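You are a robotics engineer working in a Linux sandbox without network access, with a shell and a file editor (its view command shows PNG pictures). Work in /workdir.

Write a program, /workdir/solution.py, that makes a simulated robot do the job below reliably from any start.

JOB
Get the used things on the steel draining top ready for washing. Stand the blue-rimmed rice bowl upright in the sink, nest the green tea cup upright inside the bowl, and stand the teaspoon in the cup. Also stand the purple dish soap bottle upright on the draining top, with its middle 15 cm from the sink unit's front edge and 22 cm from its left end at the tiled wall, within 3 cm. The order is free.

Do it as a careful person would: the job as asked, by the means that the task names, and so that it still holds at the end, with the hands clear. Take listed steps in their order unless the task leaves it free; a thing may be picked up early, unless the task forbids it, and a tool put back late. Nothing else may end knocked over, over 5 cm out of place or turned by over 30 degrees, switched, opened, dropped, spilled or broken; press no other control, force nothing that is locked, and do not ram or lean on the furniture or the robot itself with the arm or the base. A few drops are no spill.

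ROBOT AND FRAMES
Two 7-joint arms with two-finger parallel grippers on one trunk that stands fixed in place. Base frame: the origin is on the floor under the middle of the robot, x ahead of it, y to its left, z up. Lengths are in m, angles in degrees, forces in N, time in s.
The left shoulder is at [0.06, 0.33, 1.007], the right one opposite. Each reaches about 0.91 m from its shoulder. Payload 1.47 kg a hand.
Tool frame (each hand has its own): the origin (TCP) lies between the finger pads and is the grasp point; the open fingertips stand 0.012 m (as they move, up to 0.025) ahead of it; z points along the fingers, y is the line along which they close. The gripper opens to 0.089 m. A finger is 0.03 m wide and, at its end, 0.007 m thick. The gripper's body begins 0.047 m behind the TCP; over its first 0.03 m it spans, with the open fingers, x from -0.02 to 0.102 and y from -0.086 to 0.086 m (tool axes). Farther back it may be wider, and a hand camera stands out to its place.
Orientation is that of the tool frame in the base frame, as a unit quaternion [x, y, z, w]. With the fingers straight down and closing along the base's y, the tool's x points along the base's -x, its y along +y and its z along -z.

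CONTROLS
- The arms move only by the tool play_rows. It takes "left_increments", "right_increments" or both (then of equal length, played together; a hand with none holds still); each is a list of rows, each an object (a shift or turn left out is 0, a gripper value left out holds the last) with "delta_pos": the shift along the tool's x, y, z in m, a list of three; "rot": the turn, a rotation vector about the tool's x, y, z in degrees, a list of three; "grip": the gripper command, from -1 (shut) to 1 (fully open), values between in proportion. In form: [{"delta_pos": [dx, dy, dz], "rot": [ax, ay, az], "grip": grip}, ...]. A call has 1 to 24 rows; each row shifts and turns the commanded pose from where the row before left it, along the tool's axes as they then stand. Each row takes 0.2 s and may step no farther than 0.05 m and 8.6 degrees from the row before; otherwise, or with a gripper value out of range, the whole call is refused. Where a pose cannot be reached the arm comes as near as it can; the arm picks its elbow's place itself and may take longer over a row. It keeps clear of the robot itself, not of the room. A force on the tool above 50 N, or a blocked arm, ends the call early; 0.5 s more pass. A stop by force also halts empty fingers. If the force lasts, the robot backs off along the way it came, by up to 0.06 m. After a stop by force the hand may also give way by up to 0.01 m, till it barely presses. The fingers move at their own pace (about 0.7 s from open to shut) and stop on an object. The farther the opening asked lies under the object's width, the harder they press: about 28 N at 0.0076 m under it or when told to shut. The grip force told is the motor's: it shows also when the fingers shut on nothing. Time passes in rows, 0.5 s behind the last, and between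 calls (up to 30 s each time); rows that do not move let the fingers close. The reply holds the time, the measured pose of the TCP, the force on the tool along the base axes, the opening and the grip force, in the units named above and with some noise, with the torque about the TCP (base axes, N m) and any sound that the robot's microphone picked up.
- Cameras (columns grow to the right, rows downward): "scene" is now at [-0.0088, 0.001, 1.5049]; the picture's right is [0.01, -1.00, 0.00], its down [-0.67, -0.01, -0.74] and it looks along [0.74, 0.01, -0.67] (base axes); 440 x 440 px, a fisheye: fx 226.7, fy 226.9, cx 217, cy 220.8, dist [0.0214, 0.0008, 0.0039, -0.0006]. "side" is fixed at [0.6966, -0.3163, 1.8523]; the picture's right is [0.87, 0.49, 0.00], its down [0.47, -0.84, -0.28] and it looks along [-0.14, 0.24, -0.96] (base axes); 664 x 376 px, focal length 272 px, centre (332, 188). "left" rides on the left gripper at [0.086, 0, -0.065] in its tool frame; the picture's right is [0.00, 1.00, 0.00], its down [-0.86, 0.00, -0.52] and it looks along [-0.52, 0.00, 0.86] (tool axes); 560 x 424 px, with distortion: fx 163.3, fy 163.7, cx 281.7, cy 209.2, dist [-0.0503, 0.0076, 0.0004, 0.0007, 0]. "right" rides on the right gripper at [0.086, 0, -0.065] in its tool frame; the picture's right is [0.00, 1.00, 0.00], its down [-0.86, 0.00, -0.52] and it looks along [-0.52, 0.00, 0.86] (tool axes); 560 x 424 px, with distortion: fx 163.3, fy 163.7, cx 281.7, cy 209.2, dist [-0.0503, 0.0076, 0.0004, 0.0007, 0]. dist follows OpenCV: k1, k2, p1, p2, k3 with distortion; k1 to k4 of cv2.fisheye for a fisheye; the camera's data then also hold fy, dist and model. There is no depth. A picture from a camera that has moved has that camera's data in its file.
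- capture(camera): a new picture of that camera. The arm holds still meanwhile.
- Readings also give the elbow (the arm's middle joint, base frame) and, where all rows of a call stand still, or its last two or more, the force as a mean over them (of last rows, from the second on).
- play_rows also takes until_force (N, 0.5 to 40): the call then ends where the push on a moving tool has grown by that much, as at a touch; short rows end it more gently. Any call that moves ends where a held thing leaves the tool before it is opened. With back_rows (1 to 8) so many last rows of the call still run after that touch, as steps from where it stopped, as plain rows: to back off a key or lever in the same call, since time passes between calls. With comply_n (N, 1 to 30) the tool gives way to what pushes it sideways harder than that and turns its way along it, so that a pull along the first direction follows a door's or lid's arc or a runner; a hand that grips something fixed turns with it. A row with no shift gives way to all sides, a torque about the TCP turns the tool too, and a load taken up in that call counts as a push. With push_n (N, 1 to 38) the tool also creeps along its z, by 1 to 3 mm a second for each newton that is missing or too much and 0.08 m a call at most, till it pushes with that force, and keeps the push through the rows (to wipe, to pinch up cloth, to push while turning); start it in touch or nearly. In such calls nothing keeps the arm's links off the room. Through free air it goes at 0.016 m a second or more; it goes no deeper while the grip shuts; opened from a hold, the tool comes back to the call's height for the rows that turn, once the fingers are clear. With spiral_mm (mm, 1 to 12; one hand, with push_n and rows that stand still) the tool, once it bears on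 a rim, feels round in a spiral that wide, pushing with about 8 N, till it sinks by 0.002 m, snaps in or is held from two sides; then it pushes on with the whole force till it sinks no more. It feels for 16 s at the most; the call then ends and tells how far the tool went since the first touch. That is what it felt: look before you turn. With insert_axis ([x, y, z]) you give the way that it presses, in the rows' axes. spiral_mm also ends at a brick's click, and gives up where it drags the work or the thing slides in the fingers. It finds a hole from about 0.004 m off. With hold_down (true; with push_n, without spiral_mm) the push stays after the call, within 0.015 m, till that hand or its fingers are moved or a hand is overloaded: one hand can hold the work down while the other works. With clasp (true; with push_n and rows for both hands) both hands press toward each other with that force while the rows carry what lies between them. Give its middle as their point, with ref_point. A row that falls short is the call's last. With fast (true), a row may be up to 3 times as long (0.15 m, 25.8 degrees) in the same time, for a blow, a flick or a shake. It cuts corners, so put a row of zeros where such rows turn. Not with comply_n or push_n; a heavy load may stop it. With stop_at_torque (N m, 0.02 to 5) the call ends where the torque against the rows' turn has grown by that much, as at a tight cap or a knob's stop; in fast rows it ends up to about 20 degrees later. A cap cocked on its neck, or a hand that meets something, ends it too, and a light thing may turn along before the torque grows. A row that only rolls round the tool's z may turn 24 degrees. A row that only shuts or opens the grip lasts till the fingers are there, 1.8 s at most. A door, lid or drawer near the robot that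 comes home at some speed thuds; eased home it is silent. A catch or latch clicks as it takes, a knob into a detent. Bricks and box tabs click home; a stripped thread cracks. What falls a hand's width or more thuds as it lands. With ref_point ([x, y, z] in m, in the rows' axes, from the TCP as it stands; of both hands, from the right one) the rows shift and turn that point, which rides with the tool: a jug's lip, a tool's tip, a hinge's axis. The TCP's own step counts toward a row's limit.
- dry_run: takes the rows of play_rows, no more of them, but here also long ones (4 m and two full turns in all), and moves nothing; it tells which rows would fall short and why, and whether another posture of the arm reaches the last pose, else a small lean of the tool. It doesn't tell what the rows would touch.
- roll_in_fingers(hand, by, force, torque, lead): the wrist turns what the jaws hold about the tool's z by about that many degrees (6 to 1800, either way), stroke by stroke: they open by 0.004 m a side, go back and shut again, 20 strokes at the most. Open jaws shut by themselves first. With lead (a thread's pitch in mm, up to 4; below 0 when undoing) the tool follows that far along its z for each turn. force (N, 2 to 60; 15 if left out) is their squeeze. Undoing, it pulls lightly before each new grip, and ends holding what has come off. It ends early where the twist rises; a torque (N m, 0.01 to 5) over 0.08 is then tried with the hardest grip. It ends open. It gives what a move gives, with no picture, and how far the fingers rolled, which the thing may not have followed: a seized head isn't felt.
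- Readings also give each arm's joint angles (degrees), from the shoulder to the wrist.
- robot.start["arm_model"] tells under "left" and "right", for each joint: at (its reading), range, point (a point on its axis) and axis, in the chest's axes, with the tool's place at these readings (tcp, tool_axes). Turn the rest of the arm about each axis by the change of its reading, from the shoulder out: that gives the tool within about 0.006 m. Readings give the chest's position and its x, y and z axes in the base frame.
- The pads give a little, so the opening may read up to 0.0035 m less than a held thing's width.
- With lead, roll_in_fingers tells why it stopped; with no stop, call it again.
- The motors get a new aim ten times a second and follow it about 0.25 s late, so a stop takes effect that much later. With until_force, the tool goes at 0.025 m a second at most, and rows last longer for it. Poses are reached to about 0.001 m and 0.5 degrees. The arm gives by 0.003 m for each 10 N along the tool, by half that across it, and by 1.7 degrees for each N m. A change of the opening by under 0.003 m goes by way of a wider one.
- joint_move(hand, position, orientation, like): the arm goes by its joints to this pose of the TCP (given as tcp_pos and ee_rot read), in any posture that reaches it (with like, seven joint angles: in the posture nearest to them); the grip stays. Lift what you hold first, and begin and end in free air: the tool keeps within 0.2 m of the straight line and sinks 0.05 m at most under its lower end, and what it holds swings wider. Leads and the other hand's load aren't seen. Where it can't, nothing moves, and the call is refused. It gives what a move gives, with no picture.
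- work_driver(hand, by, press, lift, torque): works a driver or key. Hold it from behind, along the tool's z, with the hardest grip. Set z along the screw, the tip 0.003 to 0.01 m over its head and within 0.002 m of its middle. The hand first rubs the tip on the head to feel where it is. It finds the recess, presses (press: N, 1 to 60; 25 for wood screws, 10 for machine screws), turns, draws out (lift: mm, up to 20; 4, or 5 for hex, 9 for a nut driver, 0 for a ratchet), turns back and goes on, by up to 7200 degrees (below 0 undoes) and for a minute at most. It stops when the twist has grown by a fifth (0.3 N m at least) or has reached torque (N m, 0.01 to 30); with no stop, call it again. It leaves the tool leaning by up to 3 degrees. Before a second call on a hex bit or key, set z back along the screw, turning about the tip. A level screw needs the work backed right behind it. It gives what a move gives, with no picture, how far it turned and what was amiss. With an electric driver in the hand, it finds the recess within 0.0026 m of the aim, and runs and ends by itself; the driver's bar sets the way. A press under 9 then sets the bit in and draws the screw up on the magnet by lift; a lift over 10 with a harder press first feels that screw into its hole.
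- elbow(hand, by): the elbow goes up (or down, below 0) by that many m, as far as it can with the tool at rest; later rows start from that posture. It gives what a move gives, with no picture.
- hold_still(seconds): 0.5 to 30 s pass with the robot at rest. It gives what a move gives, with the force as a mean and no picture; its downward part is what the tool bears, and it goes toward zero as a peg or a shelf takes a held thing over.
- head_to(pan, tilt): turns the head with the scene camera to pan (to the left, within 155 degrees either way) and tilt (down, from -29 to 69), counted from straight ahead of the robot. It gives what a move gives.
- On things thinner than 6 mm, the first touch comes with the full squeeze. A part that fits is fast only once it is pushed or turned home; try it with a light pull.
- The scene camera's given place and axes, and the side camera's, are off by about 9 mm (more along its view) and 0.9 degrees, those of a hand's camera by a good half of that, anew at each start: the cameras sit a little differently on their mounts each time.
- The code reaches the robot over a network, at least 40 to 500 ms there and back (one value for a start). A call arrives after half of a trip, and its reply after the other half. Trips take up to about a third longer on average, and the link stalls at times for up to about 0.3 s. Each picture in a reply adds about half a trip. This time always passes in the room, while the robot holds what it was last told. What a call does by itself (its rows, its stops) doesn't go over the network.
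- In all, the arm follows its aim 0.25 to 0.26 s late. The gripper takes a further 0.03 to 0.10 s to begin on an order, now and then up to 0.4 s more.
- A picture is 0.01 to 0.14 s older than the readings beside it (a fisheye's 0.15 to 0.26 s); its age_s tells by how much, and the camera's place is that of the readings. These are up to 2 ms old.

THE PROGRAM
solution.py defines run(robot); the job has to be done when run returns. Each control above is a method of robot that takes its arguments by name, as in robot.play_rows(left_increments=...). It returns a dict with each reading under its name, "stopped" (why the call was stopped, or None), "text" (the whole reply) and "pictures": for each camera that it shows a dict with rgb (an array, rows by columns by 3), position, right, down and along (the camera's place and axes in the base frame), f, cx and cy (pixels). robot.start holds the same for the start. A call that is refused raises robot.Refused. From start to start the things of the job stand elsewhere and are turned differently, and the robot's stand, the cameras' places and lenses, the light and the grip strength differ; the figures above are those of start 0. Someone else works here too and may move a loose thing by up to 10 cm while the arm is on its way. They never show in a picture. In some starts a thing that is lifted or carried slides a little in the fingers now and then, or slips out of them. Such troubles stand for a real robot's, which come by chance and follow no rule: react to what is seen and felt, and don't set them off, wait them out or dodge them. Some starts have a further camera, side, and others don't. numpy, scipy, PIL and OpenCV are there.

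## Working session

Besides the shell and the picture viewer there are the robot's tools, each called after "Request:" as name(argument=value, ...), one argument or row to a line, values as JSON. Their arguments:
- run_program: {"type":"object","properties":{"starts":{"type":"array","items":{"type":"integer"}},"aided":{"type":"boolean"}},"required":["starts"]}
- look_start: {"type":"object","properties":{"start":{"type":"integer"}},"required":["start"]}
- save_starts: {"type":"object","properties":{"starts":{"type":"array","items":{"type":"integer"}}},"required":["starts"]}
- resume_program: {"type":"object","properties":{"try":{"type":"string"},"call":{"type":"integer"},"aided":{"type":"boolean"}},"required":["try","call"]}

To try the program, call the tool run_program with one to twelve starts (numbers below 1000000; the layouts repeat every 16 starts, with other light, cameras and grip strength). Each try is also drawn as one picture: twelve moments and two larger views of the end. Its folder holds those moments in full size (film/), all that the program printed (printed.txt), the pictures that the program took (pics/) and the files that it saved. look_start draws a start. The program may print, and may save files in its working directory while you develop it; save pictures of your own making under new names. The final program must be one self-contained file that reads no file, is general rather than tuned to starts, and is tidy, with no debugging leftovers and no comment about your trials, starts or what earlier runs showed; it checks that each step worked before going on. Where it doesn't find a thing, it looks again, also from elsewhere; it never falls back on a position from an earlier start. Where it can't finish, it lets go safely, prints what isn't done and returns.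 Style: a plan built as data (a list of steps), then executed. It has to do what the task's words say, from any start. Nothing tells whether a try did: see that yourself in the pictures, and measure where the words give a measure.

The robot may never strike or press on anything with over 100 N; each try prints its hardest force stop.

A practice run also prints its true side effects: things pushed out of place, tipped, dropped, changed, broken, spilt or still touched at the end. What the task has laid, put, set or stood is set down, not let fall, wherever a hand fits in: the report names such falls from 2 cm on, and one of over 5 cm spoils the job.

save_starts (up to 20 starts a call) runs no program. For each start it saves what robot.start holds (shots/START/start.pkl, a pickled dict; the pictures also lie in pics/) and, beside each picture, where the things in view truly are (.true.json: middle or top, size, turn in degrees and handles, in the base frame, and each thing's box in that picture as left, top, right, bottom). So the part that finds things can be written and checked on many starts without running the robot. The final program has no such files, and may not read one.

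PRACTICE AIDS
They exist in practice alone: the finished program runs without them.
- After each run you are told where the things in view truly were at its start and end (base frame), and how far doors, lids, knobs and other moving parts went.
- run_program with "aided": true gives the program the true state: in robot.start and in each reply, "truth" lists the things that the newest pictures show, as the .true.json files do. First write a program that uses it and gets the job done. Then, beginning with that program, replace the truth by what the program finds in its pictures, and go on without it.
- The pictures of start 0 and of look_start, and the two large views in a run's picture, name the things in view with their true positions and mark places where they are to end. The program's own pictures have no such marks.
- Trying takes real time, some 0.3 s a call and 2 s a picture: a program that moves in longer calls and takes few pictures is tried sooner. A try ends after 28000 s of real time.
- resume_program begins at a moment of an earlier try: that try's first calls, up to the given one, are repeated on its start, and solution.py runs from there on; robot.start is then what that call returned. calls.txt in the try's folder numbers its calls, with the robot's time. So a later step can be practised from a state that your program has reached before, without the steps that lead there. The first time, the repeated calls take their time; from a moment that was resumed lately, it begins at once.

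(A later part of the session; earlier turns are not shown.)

```bash
cd /workdir && cat src/30_arm.py src/50_motion.py
```

```text
# ---------------------------------------------------------------- model of an arm

OPEN = 0.089
# Spheres round the right arm with all joints at 0: link, centre from the shoulder, radius.
LINK_SPHERES = [
    (2, (0, 0, .10), .055), (2, (0, 0, .17), .05), (2, (.03, 0, .24), .05),
    (2, (.0525, .02, .293), .055), (2, (.0525, -.03, .293), .055),
    (3, (.0525, -.08, .293), .055), (3, (.015, -.08, .338), .055), (3, (-.025, -.075, .385), .055),
    (3, (-.025, -.035, .39), .052), (3, (-.025, 0, .395), .052), (3, (-.025, 0, .445), .05),
    (3, (-.025, 0, .49), .05), (4, (-.025, -.04, .54), .042), (4, (-.025, -.06, .585), .042),
    (4, (-.025, -.058, .6355), .05), (5, (-.025, -.02, .6355), .046), (5, (-.025, .018, .6355), .047),
    (5, (-.065, .01, .64), .046), (5, (-.101, 0, .643), .05), (5, (-.101, 0, .685), .044),
    (5, (-.101, 0, .72), .05),
]
UPPER_ARM, WRIST_ON = slice(0, 5), slice(14, None)
LINK_MARGIN, WRIST_MARGIN, HAND_MARGIN, SELF_MARGIN = 0.018, 0.012, 0.007, 0.03     # when a move is planned
LEAST_GAP = 0.003                                                                   # when it is made
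JOINT_MARGIN = np.radians(7)
ELBOW_BEND = np.radians([30, 172])
SEED_RANGE = np.radians([[-70, -45, -40, 50, -130, 0, -170], [90, 50, 100, 150, 130, 140, 170]])
EASY_POSTURE, EASY_RANGE = np.radians([[0, -5, 25, 105, 0, 80, 0], [55, 45, 55, 60, 80, 70, 200]])


def finger_pivot(opening):
    """Where a finger hinges (tool y and z) at this opening; its tip lies 0.061 farther along z."""
    side = opening / 2 + 0.026
    return side, -0.091 + np.sqrt(0.055 ** 2 - (side - 0.035) ** 2)


def fingertip_reach(opening):
    return finger_pivot(opening)[1] + 0.061


def hand_spheres(opening):
    """Rows of x, y, z, radius and margin round the gripper, in the tool frame."""
    side, depth = finger_pivot(opening)
    knuckle = np.arctan2(depth + 0.091, side - 0.035) - np.radians(22)
    pad = opening / 2
    body = [(0, .016, -.122, .043), (0, .025, -.09, .034), (0, .03, -.067, .024),
            (0, .035 + .048 * np.cos(knuckle), -.091 + .048 * np.sin(knuckle), .012)]
    finger = [(0, side, depth, .011), (0, pad + .016, depth + .016, .013)]
    for x in (-1, 1):
        finger += [(x * .008, pad + .008, depth + .028, .009), (x * .0095, pad + .005, depth + .043, .007),
                   (x * .0115, pad + .0035, depth + .0575, .0042)]
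    half = [row + (HAND_MARGIN,) for row in body] + [row + (FINGER_MARGIN,) for row in finger]
    camera = [(0, 0, -.067, .024), (.055, 0, -.10, .024), (.086, 0, -.07, .027)]
    return np.vstack([half, np.multiply(half, [1, -1, 1, 1, 1]), [row + (HAND_MARGIN,) for row in camera]])


def awkwardness(joints):
    """How far postures are from an easy one, and how near to a straight wrist."""
    return 0.12 * (((joints - EASY_POSTURE) / EASY_RANGE) ** 2).sum(-1) + 0.4 * np.exp(-(joints[..., 5] / 0.3) ** 2)


class Kinematics:
    """Forward and inverse kinematics of one arm, for many postures (radians) at once."""

    def __init__(self, model, chest, mirrored):
        self.points = carry(chest, model["point"])
        self.axes = unit(np.array(model["axis"])) @ chest[:3, :3].T
        self.tool = chest @ pose(np.transpose(model["tool_axes"]), model["tcp"])
        self.limits = np.radians(model["range"])
        self.limits[3] = ELBOW_BEND
        straight = self.links(-np.radians([model["at"]]))[0]
        self.points = np.array([carry(link, point) for link, point in zip(straight, self.points)])
        self.axes = np.einsum("jab,jb->ja", straight[:, :3, :3], self.axes)
        self.tool = straight[6] @ self.tool
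        self.sphere_links = [link for link, _, _ in LINK_SPHERES]
        centres = np.array([centre for _, centre, _ in LINK_SPHERES]) * [1, -1 if mirrored else 1, 1]
        self.sphere_centres = self.points[1] + centres @ chest[:3, :3].T
        self.sphere_sizes = np.array([(radius, LINK_MARGIN if link < 4 else WRIST_MARGIN)
                                      for link, _, radius in LINK_SPHERES])
        self.flange = np.hstack([carry(inverse(self.tool), self.sphere_centres), self.sphere_sizes])[-3:]

    def links(self, joints):
        frames, frame = [], np.eye(4)
        for axis, point, angle in zip(self.axes, self.points, joints.T):
            cross = np.cross(np.eye(3), axis)
            rotation = (np.eye(3) + np.sin(angle)[:, None, None] * cross
                        + (1 - np.cos(angle))[:, None, None] * (cross @ cross))
            frame = frame @ pose(rotation, point - rotation @ point)
            frames.append(frame)
        return np.stack(frames, 1)

    def forward(self, joints):
        return self.links(joints)[:, 6] @ self.tool

    def approach(self, joints, targets, damping=1e-5, longest=0.6):
        """One least-motion step toward the targets, the way the arm itself follows a row."""
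        links = self.links(joints)
        tools = links[:, 6] @ self.tool
        axes = np.einsum("njab,jb->nja", links[..., :3, :3], self.axes)
        points = np.einsum("njab,jb->nja", links[..., :3, :3], self.points) + links[..., :3, 3]
        rates = np.concatenate([np.cross(axes, tools[:, None, :3, 3] - points), axes], -1)
        wanted = np.concatenate(difference(tools, targets), -1)[..., None]
        step = (rates @ np.linalg.solve(np.swapaxes(rates, 1, 2) @ rates + damping * np.eye(6), wanted))[..., 0]
        return joints + step * np.minimum(1, longest / (np.abs(step).max(1, keepdims=True) + 1e-9))

    def reaches(self, joints, targets):
        distance, angle = apart(self.forward(joints), targets)
        return (distance < 0.002) & (angle < 1)

    def postures(self, targets, tries, random):
        """Several postures for each target: the targets' indices and the joints."""
        index = np.repeat(np.arange(len(targets)), tries)
        joints = random.uniform(*SEED_RANGE, (len(index), 7))
        for damping in [1e-2] * 7 + [1e-4] * 7:
            joints = (self.approach(joints, targets[index], damping) + np.pi) % (2 * np.pi) - np.pi
        good = self.reaches(joints, targets[index]) & (self.joint_slack(joints) > 0)
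        return index[good], joints[good]

    def joint_slack(self, joints):
        """Room to the joints' ends, scaled to compare with clearances."""
        room = np.minimum(joints - self.limits[:, 0], self.limits[:, 1] - joints).min(-1)
        return 0.15 * (room - JOINT_MARGIN)

    def spheres(self, joints, tool_spheres):
        """Centres (postures x spheres x 3), radii and margins of the arm and what rides on it."""
        links = self.links(joints)
        own = links[:, self.sphere_links]
        arm = np.einsum("nsab,sb->nsa", own[..., :3, :3], self.sphere_centres) + own[..., :3, 3]
        tools = links[:, 6] @ self.tool
        hand = tool_spheres[:, :3] @ np.swapaxes(tools[:, :3, :3], 1, 2) + tools[:, None, :3, 3]
        sizes = np.vstack([self.sphere_sizes, tool_spheres[:, 3:]])
        return np.concatenate([arm, hand], 1), sizes[:, 0], sizes[:, 1]


# ---------------------------------------------------------------- moving an arm

MOST_ROWS = 24
BRISK, CAREFUL, SLOW = 0.045, 0.028, 0.012      # longest step of a row
DEGREES_PER_METRE = 180                         # how a turn counts against a step
LEVERAGE = [1, 1, 1, 1, 0.5, 0.5, 0.15]         # how far each joint moves the arm, roughly
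NO_LOAD = np.zeros((0, 5))
SURFACE = "surface"

# How a move is made: the fingers' width, the spheres of their load, the thing that is out of the
# way because it is carried, and what fingers and load may touch.
Bearing = namedtuple("Bearing", "width load carried touching", defaults=(NO_LOAD, None, ()))


class Arm:
    """One arm: its readings, how clear a posture is, and its moves."""

    def __init__(self, world, name):
        self.world, self.name, self.robot = world, name, world.robot
        start = world.readings
        chest = pose(np.transpose(start["chest axes"]), start["chest position"])
        self.model = Kinematics(start["arm_model"][name], chest, mirrored=name == "left")
        self.aim = self.tool
        self.width = OPEN
        self.held, self.in_hand, self.grip = None, None, None
        self.camera_error, self.empty_views = np.eye(4), []

    def reading(self, what):
        return self.world.readings[f"{self.name}_{what}"]

    @property
    def joints(self):
        return np.radians(self.reading("joint angles"))

    @property
    def tool(self):
        return pose(Rotation.from_quat(self.reading("ee_rot")).as_matrix(), self.reading("tcp_pos"))

    @property
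    def bearing(self):
        load = self.held.carried(self.in_hand) if self.held else NO_LOAD
        return Bearing(np.clip(self.reading("opening"), 0, OPEN), load, self.held)

    def spheres(self, joints, bearing):
        return self.model.spheres(joints, np.vstack([hand_spheres(bearing.width), bearing.load]))

    def slack(self, joints, bearing):
        """Clearance beyond its margin of every sphere in every posture; the last column is the joints'."""
        centres, radii, margins = self.spheres(joints, bearing)
        slack = np.minimum(self.world.slack(centres, radii, margins, bearing),
                           self.robot_distance(centres, radii) - SELF_MARGIN - radii)
        return np.column_stack([slack, self.model.joint_slack(joints)])

    def hand_slack(self, tools, bearing):
        """The least clearance of the hand alone at each of these poses."""
        spheres = np.vstack([self.model.flange, hand_spheres(bearing.width), bearing.load])
        return self.world.slack(carry(tools, spheres[:, :3]), spheres[:, 3], spheres[:, 4], bearing).min(-1)

    def robot_distance(self, centres, radii):
        """Distance of this arm's spheres from the trunk, the other arm and its own upper arm."""
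        other = self.world.other_arm(self)
        there, sizes, _ = other.spheres(other.joints[None], other.bearing)
        squares = (centres ** 2).sum(-1)[..., None] - 2 * centres @ there[0].T + (there[0] ** 2).sum(-1)
        nearest = (np.sqrt(np.maximum(squares, 0)) - sizes).min(-1)
        for box in ROBOT_BOXES:
            nearest = np.minimum(nearest, box_distance(centres, *box))
        for cylinder in ROBOT_CYLINDERS:
            nearest = np.minimum(nearest, cylinder_distance(centres, *cylinder))
        for arm in (self, other):
            shoulder = arm.model.points[1]
            column = cylinder_distance(centres[:, WRIST_ON], shoulder - 0.3 * UP, shoulder + 0.06 * UP, 0.09)
            nearest[:, WRIST_ON] = np.minimum(nearest[:, WRIST_ON], column)
        upper = np.linalg.norm(centres[:, WRIST_ON, None] - centres[:, None, UPPER_ARM], axis=-1)
        nearest[:, WRIST_ON] = np.minimum(nearest[:, WRIST_ON], (upper - radii[UPPER_ARM]).min(-1))
        return nearest

    def play(self, rows, **options):
        """Play rows; tells why they stopped, or None."""
        for first in range(0, len(rows), MOST_ROWS):
            increments = {f"{self.name}_increments": rows[first:first + MOST_ROWS]}
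            stopped = self.world.call("play_rows", **increments, **options)["stopped"]
            if stopped:
                return stopped
        return None

    def links_clear(self, poses):
        """Whether the arm's links, whose touch is not felt, keep off everything on the way through these poses."""
        postures = [self.joints[None]]
        for target in poses:
            postures.append(self.model.approach(self.model.approach(postures[-1], target[None]), target[None]))
        centres, radii, _ = self.model.spheres(np.vstack(postures), NO_LOAD)
        gaps = self.world.slack(centres, radii, 0, self.bearing)
        return (gaps >= np.minimum(gaps[0] - 0.002, LEAST_GAP)).all()

    def trace(self, poses, **options):
        """Go through the poses, one a row; tells why that stopped, or None."""
        if not self.links_clear(poses):
            raise Trouble(f"the {self.name} arm has no room to go on")
        rows, before = [], self.aim
        for target in poses:
            step, before = inverse(before) @ target, target
            spin = Rotation.from_matrix(step[:3, :3]).as_rotvec(degrees=True)
            rows.append({"delta_pos": step[:3, 3].tolist(), "rot": spin.tolist()})
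        stopped = self.play(rows, **options)
        distance, angle = apart(before, self.tool)
        if stopped or distance > 0.008 or angle > 3:
            self.aim = self.tool
            return stopped or "it fell short"
        self.aim = before
        return None

    def follow(self, *targets, pace=BRISK):
        """Go straight to each target in turn, easing in and out."""
        for target in targets:
            distance, angle = apart(self.aim, target)
            if distance < 0.0003 and angle < 0.1:
                continue
            count = max(1, int(np.ceil(np.pi / 2 * max(distance, angle / DEGREES_PER_METRE) / pace)))
            calls = int(np.ceil(count / MOST_ROWS))
            shares = (1 - np.cos(np.linspace(0, np.pi, int(np.ceil(count / calls)) + 1)[1:])) / 2
            for left in range(calls, 0, -1):
                stopped = self.trace([blend(self.aim, target, share / left) for share in shares])
                if stopped:
                    raise Trouble(f"the {self.name} arm did not arrive: {stopped}")

    def feel(self, target, force=3.0, step=0.004):
        """Go slowly toward the target till something is touched; tells whether it was."""
        count = max(1, int(np.ceil(apart(self.aim, target)[0] / step)))
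        poses = [blend(self.aim, target, (k + 1) / count) for k in range(count)]
        return self.trace(poses, until_force=force) is not None

    def set_width(self, *widths):
        """Open or shut the fingers to each width in turn; tells the width that they then have."""
        self.width = widths[-1]
        if self.play([{"grip": float(np.clip(2 * width / OPEN - 1, -1, 1))} for width in widths]):
            self.aim = self.tool
        return self.reading("opening")

    def go_to_one_of(self, tools, costs, what):
        """Take the hand to the best of these poses that the arm reaches with room to spare."""
        usable = cheapest(costs, self.hand_slack(tools, self.bearing) > 0.01, 60)
        self.travel(Rehearsal.starting_at(self, tools[usable], costs[usable], self.bearing).best(what).start)

    def travel(self, goal):
        """Go by the joints to a posture, round whatever is in the way."""
        for _ in range(3):
            stretches = self.joint_path(goal)
            if all(self.joint_move(joints) for joints in stretches[:-1]):
                self.joint_move(goal)
                return
        raise Trouble(f"the {self.name} arm did not take up its posture")

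    def joint_move(self, joints, halvings=2):
        """One stretch of a joint path, in halves if it is refused; tells whether the arm ended in that posture."""
        target = self.model.forward(joints[None])[0]
        try:
            stopped = self.world.call(
                "joint_move", hand=self.name, position=target[:3, 3].tolist(), like=np.degrees(joints).tolist(),
                orientation=Rotation.from_matrix(target[:3, :3]).as_quat().tolist())["stopped"]
        except Refusal:
            if not halvings:
                raise
            return self.joint_move((self.joints + joints) / 2, halvings - 1) and self.joint_move(joints, halvings - 1)
        self.aim = self.tool if stopped else target
        if stopped:
            raise Trouble(f"the {self.name} arm did not arrive: {stopped}")
        wanted, reached = self.model.spheres(np.array([joints, self.joints]), NO_LOAD)[0]
        return np.linalg.norm(wanted - reached, axis=-1).max() < 0.03

    def joint_path(self, goal):
        """Postures that lead to the goal by clear stretches, each straight in the joints."""
        start, random, bearing = self.joints, self.world.random, self.bearing
        ends = self.slack(np.array([start, goal]), bearing) - 0.002

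        def clear(origins, targets, room):
            """Which stretches keep room, or near the path's ends as much as those have."""
            origins, targets = np.broadcast_arrays(np.atleast_2d(origins), np.atleast_2d(targets))
            alive = np.arange(len(origins))
            for shares in ([.5], [.25, .75], np.arange(1, 8, 2) / 8, np.arange(1, 32, 2) / 32):
                if len(alive):
                    share = np.reshape(shares, (-1, 1, 1))
                    joints = (origins[alive] * (1 - share) + targets[alive] * share).reshape(-1, 7)
                    away = [0.06 * np.linalg.norm((joints - end) * LEVERAGE, axis=1)[:, None] for end in (start, goal)]
                    needed = np.minimum(room, np.minimum(ends[0] + away[0], ends[1] + away[1]))
                    roomy = (self.slack(joints, bearing) >= needed)[:, :-1]
                    alive = alive[roomy.reshape(len(shares), len(alive), -1).all((0, 2))][:40]
            return alive

        for room, spread in [(0.02, 0.25), (0.015, 0.4), (0.008, 0.5)] + [(0.0, 0.35), (0.0, 0.7)] * 3:
            if len(clear(start, goal, room)):
                return in_stretches([start, goal])
            share, roll, stray = random.uniform(0, 1, (3, 400, 1))
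            share = np.hstack([share] * 6 + [roll])
            vias = start * (1 - share) + goal * share + spread * np.sqrt(stray) * random.normal(size=(400, 7))
            slack = self.slack(vias, bearing)
            vias = vias[(slack[:, :-1].min(1) > room) & (slack[:, -1] > 0)]
            vias = vias[np.argsort(np.linalg.norm(vias - start, axis=1) + np.linalg.norm(vias - goal, axis=1))]
            first, second = np.meshgrid(clear(start, vias, room), clear(vias, goal, room))
            paths = np.stack(np.broadcast_arrays(start, vias[first.ravel()], vias[second.ravel()], goal), 1)
            lengths = np.linalg.norm(np.diff(paths, axis=1), axis=-1)
            paths = paths[np.argsort(lengths.sum(1) + 0.5 * (lengths[:, 1] > 0))[:150]]
            for path in paths[clear(paths[:, 1], paths[:, 2], room)]:
                return in_stretches(path)
        raise Trouble(f"no clear way for the {self.name} arm")


def in_stretches(path):
    """The postures of a joint path, cut short enough for the tool to stay near its straight lines."""
    return [start + (end - start) * (k + 1) / count
            for start, end in zip(path, path[1:])
            for count in [int(np.ceil(np.abs(end - start).max() / np.radians(110)))]
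            for k in range(count)]


def cheapest(costs, allowed, most):
    """Indices of the allowed candidates that cost least."""
    indices = np.flatnonzero(allowed)
    return indices[np.argsort(costs[indices], kind="stable")][:most]


Candidate = namedtuple("Candidate", "index start end cost")


class Rehearsal:
    """Many candidate ways of doing a move, followed in thought and thinned out leg by leg."""

    def __init__(self, arm, index, joints, costs):
        self.arm, self.index, self.start, self.joints, self.cost = arm, index, joints, joints, costs

    @classmethod
    def going_on(cls, arm, joints, costs):
        """Candidates that all begin in one posture."""
        return cls(arm, np.arange(len(costs)), np.tile(joints, (len(costs), 1)), costs)

    @classmethod
    def starting_at(cls, arm, tools, costs, bearing, near=None):
        """Candidates that begin at these poses in any posture, best near to the present one or another."""
        if not len(tools):
            return cls.going_on(arm, arm.joints, costs)
        index, joints = arm.model.postures(tools, max(10, 300 // len(tools)), arm.world.random)
        effort = awkwardness(joints) + 0.06 * np.linalg.norm(joints - (arm.joints if near is None else near), axis=1)
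        rehearsal = cls(arm, index, joints, costs[index] + effort)
        return rehearsal.judge(arm.slack(joints, bearing).min(1) - 0.004) if len(index) else rehearsal

    def judge(self, slack):
        """Charge for little clearance and keep the best candidates that have some."""
        self.cost = self.cost + np.exp(-np.maximum(slack, 0) / 0.008)
        return self.keep(cheapest(self.cost, slack > 0, 200))

    def keep(self, chosen):
        self.index, self.start, self.joints, self.cost = (
            part[chosen] for part in (self.index, self.start, self.joints, self.cost))
        return self

    def leg(self, targets, bearing):
        """Follow each candidate in a straight line to its target."""
        if not len(self.index):
            return self
        model = self.arm.model
        origins, targets = model.forward(self.joints), targets[self.index]
        distance, angle = apart(origins, targets)
        count = int(np.ceil(max(distance.max() / 0.025, angle.max() / 9, 1)))
        least = np.full(len(targets), np.inf)
        for k in range(count):
            before, between = self.joints, blend(origins, targets, (k + 1) / count)
            self.joints = model.approach(model.approach(before, between), between)
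            smooth = model.reaches(self.joints, between) & (np.abs(self.joints - before).max(1) < 0.4)
            least = np.minimum(least, self.arm.slack(self.joints, bearing).min(1))
            alive = smooth & (least > 0)
            origins, targets, least = origins[alive], targets[alive], least[alive]
            if not len(self.keep(alive).index):
                break
        return self.judge(least)

    def __iter__(self):
        return (Candidate(*parts) for parts in zip(self.index, self.start, self.joints, self.cost))

    def best(self, what):
        for candidate in self:
            return candidate
        raise Trouble(f"no clear way to {what}")
```

```bash
cd /workdir && cat src/60_world.py src/80_plan.py
```

```text
# ---------------------------------------------------------------- what is known of the scene

GOOD_MATCH, FAIR_MATCH, POOR_MATCH = 0.8, 0.5, 0.4      # share of a coloured outline that a picture bears out
SURE_SPOON, FAIR_SPOON = 0.8, 0.55      # scores of a spoon found anywhere, and of one where it was before
SURE_HANDLE, FAIR_HANDLE = 0.55, 0.4    # the same of a spoon that stands in the cup
CLOSE_LOOK, WIDE_LOOK = 0.22, 0.3       # distances of the camera
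SHARP = 0.007                           # doubt of a place that has been seen from close by
PRESS = 0.003                           # how far a planned touch may overlap


class World:
    """The robot's readings, the sink unit and the things, kept up to date by looking."""

    def __init__(self, robot):
        self.robot, self.readings = robot, dict(robot.start)
        self.random = np.random.default_rng(0)
        self.things = {thing.name: thing for thing in (rice_bowl(), tea_cup(), soap_bottle(), teaspoon())}
        self.bowl, self.cup, self.bottle, self.spoon = self.things.values()
        self.arms = {name: Arm(self, name) for name in ("left", "right")}
        self.unit, self.surveyed = None, False
        self.just_seen = set()
        for arm in self.arms.values():
            self.view_from(arm, robot.start["pictures"][arm.name])

    def call(self, control, **arguments):
        try:
            reply = getattr(self.robot, control)(**arguments)
        except self.robot.Refused as refusal:
            raise Refusal(f"{control} was refused: {refusal}") from None
        self.readings.update(reply)
        self.just_seen.clear()
        return reply

    def other_arm(self, arm):
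        return next(other for other in self.arms.values() if other is not arm)

    def resting(self):
        """The things whose place is known and that no hand holds."""
        held = [arm.held for arm in self.arms.values()]
        return [thing for thing in self.things.values() if thing.pose is not None and thing not in held]

    def on_unit(self, points):
        return carry(inverse(self.unit), points)

    def slack(self, centres, radii, margins, bearing):
        """Clearance of spheres from the room and the things, beyond their margins."""
        local = self.on_unit(centres)
        gaps = {thing.name: thing.distance(centres) for thing in self.resting() if thing is not bearing.carried}
        gaps[SURFACE] = surface_distance(local)
        nearest = fitting_distance(local)
        if not self.surveyed:
            nearest = np.minimum(nearest - 0.02, box_distance(local, (0, -1, 0), (1, 1, TOP + 0.19)))
        for name, gap in gaps.items():
            if name in bearing.touching:
                gap[(margins <= FINGER_MARGIN) & (gap > radii - PRESS)] = np.inf
            nearest = np.minimum(nearest, gap)
        return nearest - radii - margins

    def room_for(self, thing, places):
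        """The thing's least clearance, at each of these poses, from all but the surface that it rests on."""
        return self.slack(carry(places, thing.spheres[:, :3]), *thing.spheres[:, 3:].T,
                          Bearing(0, NO_LOAD, thing, [SURFACE])).min(-1)

    def level_under(self, thing, point):
        """The height of what would bear the thing at this point; NaN off the unit."""
        x, y, _ = self.on_unit(point)
        bowl = self.bowl
        if thing is not bowl and bowl in self.resting() and tilt_of(bowl.pose) < 20:
            if np.linalg.norm((point - bowl.centre)[:2]) < 0.035:
                return bowl.pose[2, 3] + BOWL_FLOOR
        if inside_sink(np.array([x, y, TOP])) > 0:
            return SINK_FLOOR
        return TOP if 0 < x < 0.5 and RIGHT_END < y < LEFT_END else np.nan

    def picture(self, arm):
        """A new view from the hand; the first ones with it empty also show how its camera sits."""
        self.call("hold_still", seconds=0.5)
        return self.view_from(arm, self.call("capture", camera=arm.name)["pictures"][arm.name])

    @staticmethod
    def view_from(arm, picture):
        view = View(picture, arm)
        if arm.reading("opening") > OPEN - 0.003 and len(arm.empty_views) < 3:
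            arm.empty_views.append(view)
            arm.camera_error = camera_error(arm.empty_views)
        return view

    def study(self, view, wanted=None):
        """Note where the view shows the things; tells whether the wanted one was among them."""
        seen = []
        for thing in self.things.values():
            if all(arm.held is not thing for arm in self.arms.values()):
                locate = self.locate_spoon if thing is self.spoon else self.locate_coloured
                found = locate(view, thing, thing is wanted)
                if found is not None:
                    self.note_place(view, thing, found, thing is wanted)
                    seen.append(thing)
        return wanted in seen

    def note_place(self, view, thing, found, wanted):
        """Take a sighting over, unless it only blurs what a closer one has shown."""
        sight = view.place[:3, 3] - carry(found, thing.middle)
        doubt = 0.02 * np.linalg.norm(sight) / np.sqrt(max(unit(sight)[2], 0.2))
        moved = thing.pose is None or thing.stray(found) > 1.3 * doubt + 0.002
        if doubt < 1.3 * thing.doubt or thing.pose is None or (moved and (wanted or doubt < SHARP)):
            thing.pose, thing.doubt = found, doubt
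        if doubt < SHARP:
            self.just_seen.add(thing)

    def levels(self):
        """For the top and the sink's floor: the corner of a grid over it, and the cells where a thing may rest."""
        cells = np.dstack([*np.indices((290, 540)) * PITCH, np.zeros((290, 540))]) + [-0.04, -0.54, 0]
        within = box_distance(cells, (0.005, RIGHT_END, 0), (0.48, LEFT_END, 0)) <= 0
        yield self.unit @ shift(cells[0, 0] + TOP * UP), within & (inside_sink(cells + TOP * UP) < 0.01)
        yield self.unit @ shift(cells[0, 0] + SINK_FLOOR * UP), inside_sink(cells + SINK_FLOOR * UP) > 0

    def settled(self, thing, place):
        """The pose in which the thing would come to rest from there."""
        rest = thing.rest_near(place)
        middle, level = carry(place, thing.middle), self.level_under(thing, carry(place, thing.middle))
        turned = place[:3, :3] @ rest[:3, :3].T
        resting = turn(UP, heading_of(turned[:2, 0] + [turned[1, 1], -turned[0, 1]])) @ rest
        return shift([*(middle - carry(resting, thing.middle))[:2], TOP if np.isnan(level) else level]) @ resting

    def locate_coloured(self, view, thing, wanted):
        """The thing's pose as the view shows it, or None."""
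        fits = []
        for start, needed in self.guesses(view, thing, wanted):
            found, match = fit_outline(view, thing, self.settled(thing, start), [0.05, 0.05, 0, 0, 0, 40])
            if match >= needed and abs(thing.lowest(found) - self.level_under(thing, carry(found, thing.middle))) < 0.015:
                fits.append((found, match))
                if match >= GOOD_MATCH:
                    break
        found = max(fits, key=lambda fit: fit[1], default=(None, 0))[0]
        return cap_foremost(view, found) if fits and thing is self.bottle and tilt_of(found) > 45 else found

    def guesses(self, view, thing, wanted):
        """Poses in which the view might show the thing, likely ones first, and the match that each needs."""
        if thing.pose is not None:
            yield thing.pose, POOR_MATCH
        needed = FAIR_MATCH if wanted or thing.pose is None else GOOD_MATCH
        rests = thing.rests if wanted else thing.rests[:1]
        if thing is not self.bottle:
            rests = rests[1:]
            for corner, free in self.levels():
                yield from ((start, needed) for start in standing_dishes(view, thing, corner, free))
        for rest, ray, level in itertools.product(rests, patch_middles(view, thing.look.colour), (TOP, SINK_FLOOR)):
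            middle = view.meets_level(ray, level + 0.8 * carry(rest, thing.middle)[2])
            if self.level_under(thing, middle) == level:
                for resting in turn(UP, np.arange(0, 360 if tilt_of(rest) else 180, 45)) @ rest:
                    yield shift(middle - carry(resting, thing.middle)) @ resting, needed + 0.2 * (tilt_of(rest) > 0)

    def locate_spoon(self, view, spoon, wanted):
        """The spoon's pose as the view shows it, standing in the cup or lying somewhere, or None."""
        lay = spoon.pose is not None and tilt_of(spoon.pose) < 30
        if self.cup in self.just_seen and self.cup.pose[2, 3] < TOP - 0.1:
            near = spoon.pose is not None and np.linalg.norm((spoon.centre - self.cup.centre)[:2]) < 0.07
            found, score = standing_spoon(view, self.cup.pose)
            if (near and score > FAIR_HANDLE) or (spoon.pose is None and score > SURE_HANDLE):
                return found
        solids = [carry(thing.pose, thing.spheres[:, :3]) for thing in self.resting() if thing is not spoon]
        bare = copy.copy(view).hide(solids + [carry(self.unit, circle(LID_RADIUS, 0.005) + LID)])

        def refined(start):
            return climb(lambda poses: spoon_score(bare, poses), start, [0.001, 0.001, 0, 0, 0, 1.5], 2)

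        fits = []
        if lay:
            near = around(self.settled(spoon, spoon.pose), [0.002, 0.002, 0, 0, 0, 3], [4, 4, 0, 0, 0, 2])
            found, score = refined(best_of(lambda poses: spoon_score(bare, poses), near)[0])
            if score > SURE_SPOON:
                return found
            fits += [(found, score)] * int(wanted and score > FAIR_SPOON)
        if wanted or spoon.pose is None:
            for corner, free in self.levels():
                fits += [fit for fit in map(refined, lying_spoons(bare, corner, free)) if fit[1] > SURE_SPOON]
        return max(fits, key=lambda fit: fit[1], default=(None, 0))[0]

    def bears_out(self, view, thing):
        """Whether as much of the thing as the view shows lies where the thing was last seen."""
        if thing is self.spoon:
            near = around(thing.pose, [0.001, 0.001, 0, 0, 0, 1.5], [2, 3, 0, 0, 0, 1])
            return mean_shown(spoon_edges(view, near), 20).max() > FAIR_SPOON
        return outline_matches(view, thing, thing.pose, 4)[1] > POOR_MATCH

    def check_hold(self, arm):
        """Make sure that the hand still holds its thing, and see how that sits in the fingers now."""
        thing, view = arm.held, self.picture(arm)
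        if not arm.grip.holds(arm.reading("opening")):
            raise Trouble(f"the {thing.name} has slipped out of the fingers")
        start = view.tool @ arm.in_hand
        found, match = spoon_in_fingers(view, start) if thing is self.spoon else coloured_in_fingers(view, thing, start)
        if match > FAIR_MATCH:
            arm.in_hand = inverse(view.tool) @ found
        thing.pose, thing.doubt = arm.tool @ arm.in_hand, np.inf
        self.study(view.hide([carry(view.tool @ arm.in_hand, thing.spheres[:, :3])]))
        return match

    def look_at(self, arm, point, distance, shun=(), thing=None):
        """Take the hand's camera where it has a clear view of the point, not near the places to shun."""
        heading, lean, far = combinations(range(0, 360, 30), (-35, -15, 5, 20, 35, 55), (distance, 1.25 * distance))
        tools = tool_attitude(heading, lean)
        sight = (tools @ CAMERA_MOUNT @ turn(AHEAD, 8))[:, :3, 2]
        eyes = point - far[:, None] * sight
        tools = shift(eyes - (tools @ CAMERA_MOUNT)[:, :3, 3]) @ tools
        lines = point - np.linspace(0.05, distance, 12)[:, None] * sight[:, None]
        blocked = self.slack(lines, 0.015, 0, Bearing(0, carried=thing)).min(1) < 0
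        costs = 2.0 * blocked + 0.8 * (1 + sight[:, 2]) + 2 * (far - distance)
        for place in shun:
            costs += 2 * np.exp(-(np.linalg.norm(eyes - place, axis=1) / (0.5 * distance)) ** 2)
        arm.go_to_one_of(tools, costs, "a viewpoint")
        return self.picture(arm)

    def find(self, arm, thing):
        """Look at the thing from close by; where it isn't seen, look again from elsewhere."""
        spots = carry(self.unit, [(0.2, 0.3, TOP), (0.22, -0.1, 0.68), (0.3, -0.35, TOP)])
        spots, shun = list(spots[::-1] if arm.name == "right" else spots) * 2, []
        while thing not in self.just_seen:
            if thing.pose is not None:
                view = self.look_at(arm, thing.centre, CLOSE_LOOK, shun, thing)
            elif spots:
                view = self.look_at(arm, spots.pop(0), WIDE_LOOK, shun)
            else:
                break
            shun.append(view.place[:3, 3])
            if not self.study(view, thing) and len(shun) > 2:
                thing.pose = None
            if len(shun) > 11:
                break
        if thing not in self.just_seen:
            raise Trouble(f"the {thing.name} is nowhere to be seen")
# ---------------------------------------------------------------- the job

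SOAP_SPOT = np.array([0.152, LEFT_END - 0.222, TOP])
SINK_SPOTS = [(0.17, -0.10), (0.17, -0.2), (0.2, -0.02), (0.2, -0.29)]
HEAD_TURNS = [(0, 45), (0, 60), (20, 45), (-20, 45)]
UNIT_SEEN = 0.22    # score of a sink unit that is really there
UPRIGHT = 10        # degrees
AWKWARD = 3.0       # cost of a pick for which other ways are weighed
CRAMPED = 3.3       # cost of a pick that is better made elsewhere
MOST_TRIES = 10
ROUNDS = 2          # the last round checks that every step still holds


def in_sink(world):
    spot, yaw = combinations(range(len(SINK_SPOTS)), range(0, 360, 20))
    spots = np.column_stack([np.array(SINK_SPOTS)[spot.astype(int)], 0 * spot + SINK_FLOOR])
    return Places(world.unit @ shift(spots) @ turn(UP, yaw), 1.5 * spot, [SURFACE])


def in_bowl(world):
    yaws = np.arange(0, 360, 20)
    return Places(shift(carry(world.bowl.pose, BOWL_FLOOR * UP)) @ turn(UP, yaws), 0.0 * yaws, ["bowl"])


def in_cup(world):
    yaw, lean = combinations(range(0, 360, 20), (-20, 0, 12, 22))
    floor = shift(carry(world.cup.pose, CUP_FLOOR * UP)) @ turn(UP, yaw) @ shift(np.outer(lean * 0.0003, AHEAD))
    return Places(floor @ turn(LEFT, 90 - lean) @ shift(-SPOON_TIP), np.abs(np.abs(lean) - 18) / 30, ["cup"])


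def on_soap_spot(world):
    yaws = np.arange(0, 360, 20)
    return Places(world.unit @ shift(SOAP_SPOT) @ turn(UP, yaws), 0.0 * yaws, [SURFACE])


def bowl_stands_in_sink(world):
    return tilt_of(world.bowl.pose) < UPRIGHT and abs(world.bowl.pose[2, 3] - SINK_FLOOR) < 0.01


def cup_stands_in_bowl(world):
    return tilt_of(world.cup.pose) < UPRIGHT and apart(in_bowl(world).poses[0], world.cup.pose)[0] < 0.015


def spoon_stands_in_cup(world):
    x, y, z = carry(inverse(world.cup.pose) @ world.spoon.pose, SPOON_TIP)
    return np.hypot(x, y) < CUP_RIM[0] and z < 0.03 and tilt_of(world.spoon.pose) > 40


def soap_stands_on_spot(world):
    miss = world.on_unit(world.bottle.pose[:3, 3]) - SOAP_SPOT
    return tilt_of(world.bottle.pose) < UPRIGHT and np.linalg.norm(miss) < 0.015


# A step: what it is for, the thing, where that may go, how to tell that it is there, and the thing that
# must be in its place first.
Step = namedtuple("Step", "aim thing places is_done after", defaults=(None,))
PLAN = [
    Step("stand the bowl in the sink", "bowl", in_sink, bowl_stands_in_sink),
    Step("nest the cup in the bowl", "cup", in_bowl, cup_stands_in_bowl, after="bowl"),
    Step("stand the spoon in the cup", "spoon", in_cup, spoon_stands_in_cup, after="cup"),
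    Step("stand the soap on the draining top", "bottle", on_soap_spot, soap_stands_on_spot),
]


# ---------------------------------------------------------------- carrying the plan out

def persist(action, subject):
    """Try an action a few times; tells whether it went through."""
    for _ in range(4):
        try:
            action(subject)
            return True
        except Trouble as trouble:
            print(f"{action.__name__}: {trouble}")
    return False


def park(arm):
    """Take the hand up and back, out of the way."""
    side = 1 if arm.name == "left" else -1
    x, y, z, heading = combinations((0.2, 0.26), (0.24, 0.3), (1.16, 1.24), range(0, 360, 30))
    spots = np.column_stack([x, side * y, z])
    if np.linalg.norm(spots - arm.tool[:3, 3], axis=1).min() > 0.02:
        arm.go_to_one_of(shift(spots) @ tool_attitude(heading, 0), 3 * (x - y - z), "the resting place")


def first_views(world):
    """Views that show the sink unit before any arm moves; the head turns till there are some."""
    pictures, head_turns = world.robot.start["pictures"], list(HEAD_TURNS)
    views = [View(pictures[arm.name], arm) for arm in world.arms.values()] + [View(pictures["scene"])]
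    while True:
        world.unit, score = find_unit(views)
        if score > UNIT_SEEN:
            return views
        if not head_turns:
            raise Trouble("the sink unit is nowhere to be seen")
        pan, tilt = head_turns.pop(0)
        world.call("head_to", pan=pan, tilt=tilt)
        views = [View(world.call("capture", camera="scene")["pictures"]["scene"])]


def survey(world):
    """Find the sink unit and the things: roughly from where the cameras are, then from close by."""
    left, right = world.arms.values()
    views = first_views(world)
    close = [world.look_at(right, carry(world.unit, (0.22, -0.25, 0.78)), WIDE_LOOK)]
    park(right)
    for spot in ((0.22, -0.03, 0.78), (0.18, 0.3, TOP)):
        close.append(world.look_at(left, carry(world.unit, spot), WIDE_LOOK))
    world.unit, _ = find_unit(close + close + views, world.unit)
    world.surveyed = True
    for view in close[::-1] + [view for view in views if view.arm]:
        world.study(view)
    world.just_seen.clear()


def arms_for(world, thing, attempt):
    """Both arms, first the one on the thing's side; they take turns to search for a thing that is lost."""
    on_right = attempt % 2 if thing.pose is None else world.on_unit(thing.centre)[1] < -0.22
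    return list(world.arms.values())[::-1 if on_right else 1]


def move(world, step, thing, attempt):
    """Take the thing to its place or, where that is awkward, to a spot from where it is easier.

    A thing that lies where the hand has too little room is only drawn out from there.
    """
    for arm in arms_for(world, thing, 0):
        park(world.other_arm(arm))
        pick = direct = plan_pick(arm, thing, step.places(world))
        if direct.cost > AWKWARD:
            aside = plan_pick(arm, thing, spots_on_top(world, thing))
            pick = aside if aside.cost + 1 + attempt / 3 < direct.cost else direct
        if thing.lies_flat and pick.cost > CRAMPED and draw_out(arm, thing):
            return
        if pick.grip:
            pick_up(arm, thing, pick)
            if pick is direct:
                deliver(arm, step)
            else:
                set_aside(arm)
            return
    raise Trouble(f"no clear way to take the {thing.name}")


def deliver(arm, step):
    """Set the held thing on its place or, where no way leads there, on the top to take it anew."""
    try:
        set_down(arm, lambda: step.places(arm.world))
    except NoRoute:
        set_aside(arm)


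def holder(world):
    """The arm that holds a thing, or None. Fingers that have lost theirs are first taken away from it."""
    for arm in world.arms.values():
        thing = arm.held
        if thing and arm.grip.holds(arm.reading("opening")):
            return arm
        if thing:
            let_go(arm, thing, arm.grip.open)
            thing.pose = world.settled(thing, thing.pose)
    return None


def free_hands(world):
    """Let go safely of what is still held; tells whether the hands are then empty."""
    for release in (set_aside, set_aside, set_aside, set_down_here):
        try:
            arm = holder(world)
            if arm:
                release(arm)
        except Trouble as trouble:
            print(f"{release.__name__}: {trouble}")
    return not any(arm.held for arm in world.arms.values())


def carry_out(world, step):
    """Do one step, trying again after trouble; tells whether it is seen to be done."""
    thing = world.things[step.thing]
    for attempt in range(MOST_TRIES + 1):
        try:
            arm = holder(world)
            if arm:
                deliver(arm, step)
                continue
            arm, other = arms_for(world, thing, attempt)
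            if thing not in world.just_seen:
                park(other)
                world.find(arm, thing)
            if step.is_done(world):
                return True
            if attempt < MOST_TRIES:
                move(world, step, thing, attempt)
        except Trouble as trouble:
            print(f"{step.aim}: {trouble}")
    return False


def work_through(world):
    """Carry out the steps that can be; tells the things that are then in their places."""
    placed = []
    for step in PLAN:
        if step.after in [None] + placed and free_hands(world) and carry_out(world, step):
            placed.append(step.thing)
    return placed


def run(robot):
    world, placed = World(robot), []
    if persist(survey, world):
        for _ in range(ROUNDS):
            placed = work_through(world)
        free_hands(world)
        for arm in world.arms.values():
            persist(park, arm)
    for step in PLAN:
        print(f"{'Done' if step.thing in placed else 'Not done'}: {step.aim}")
```

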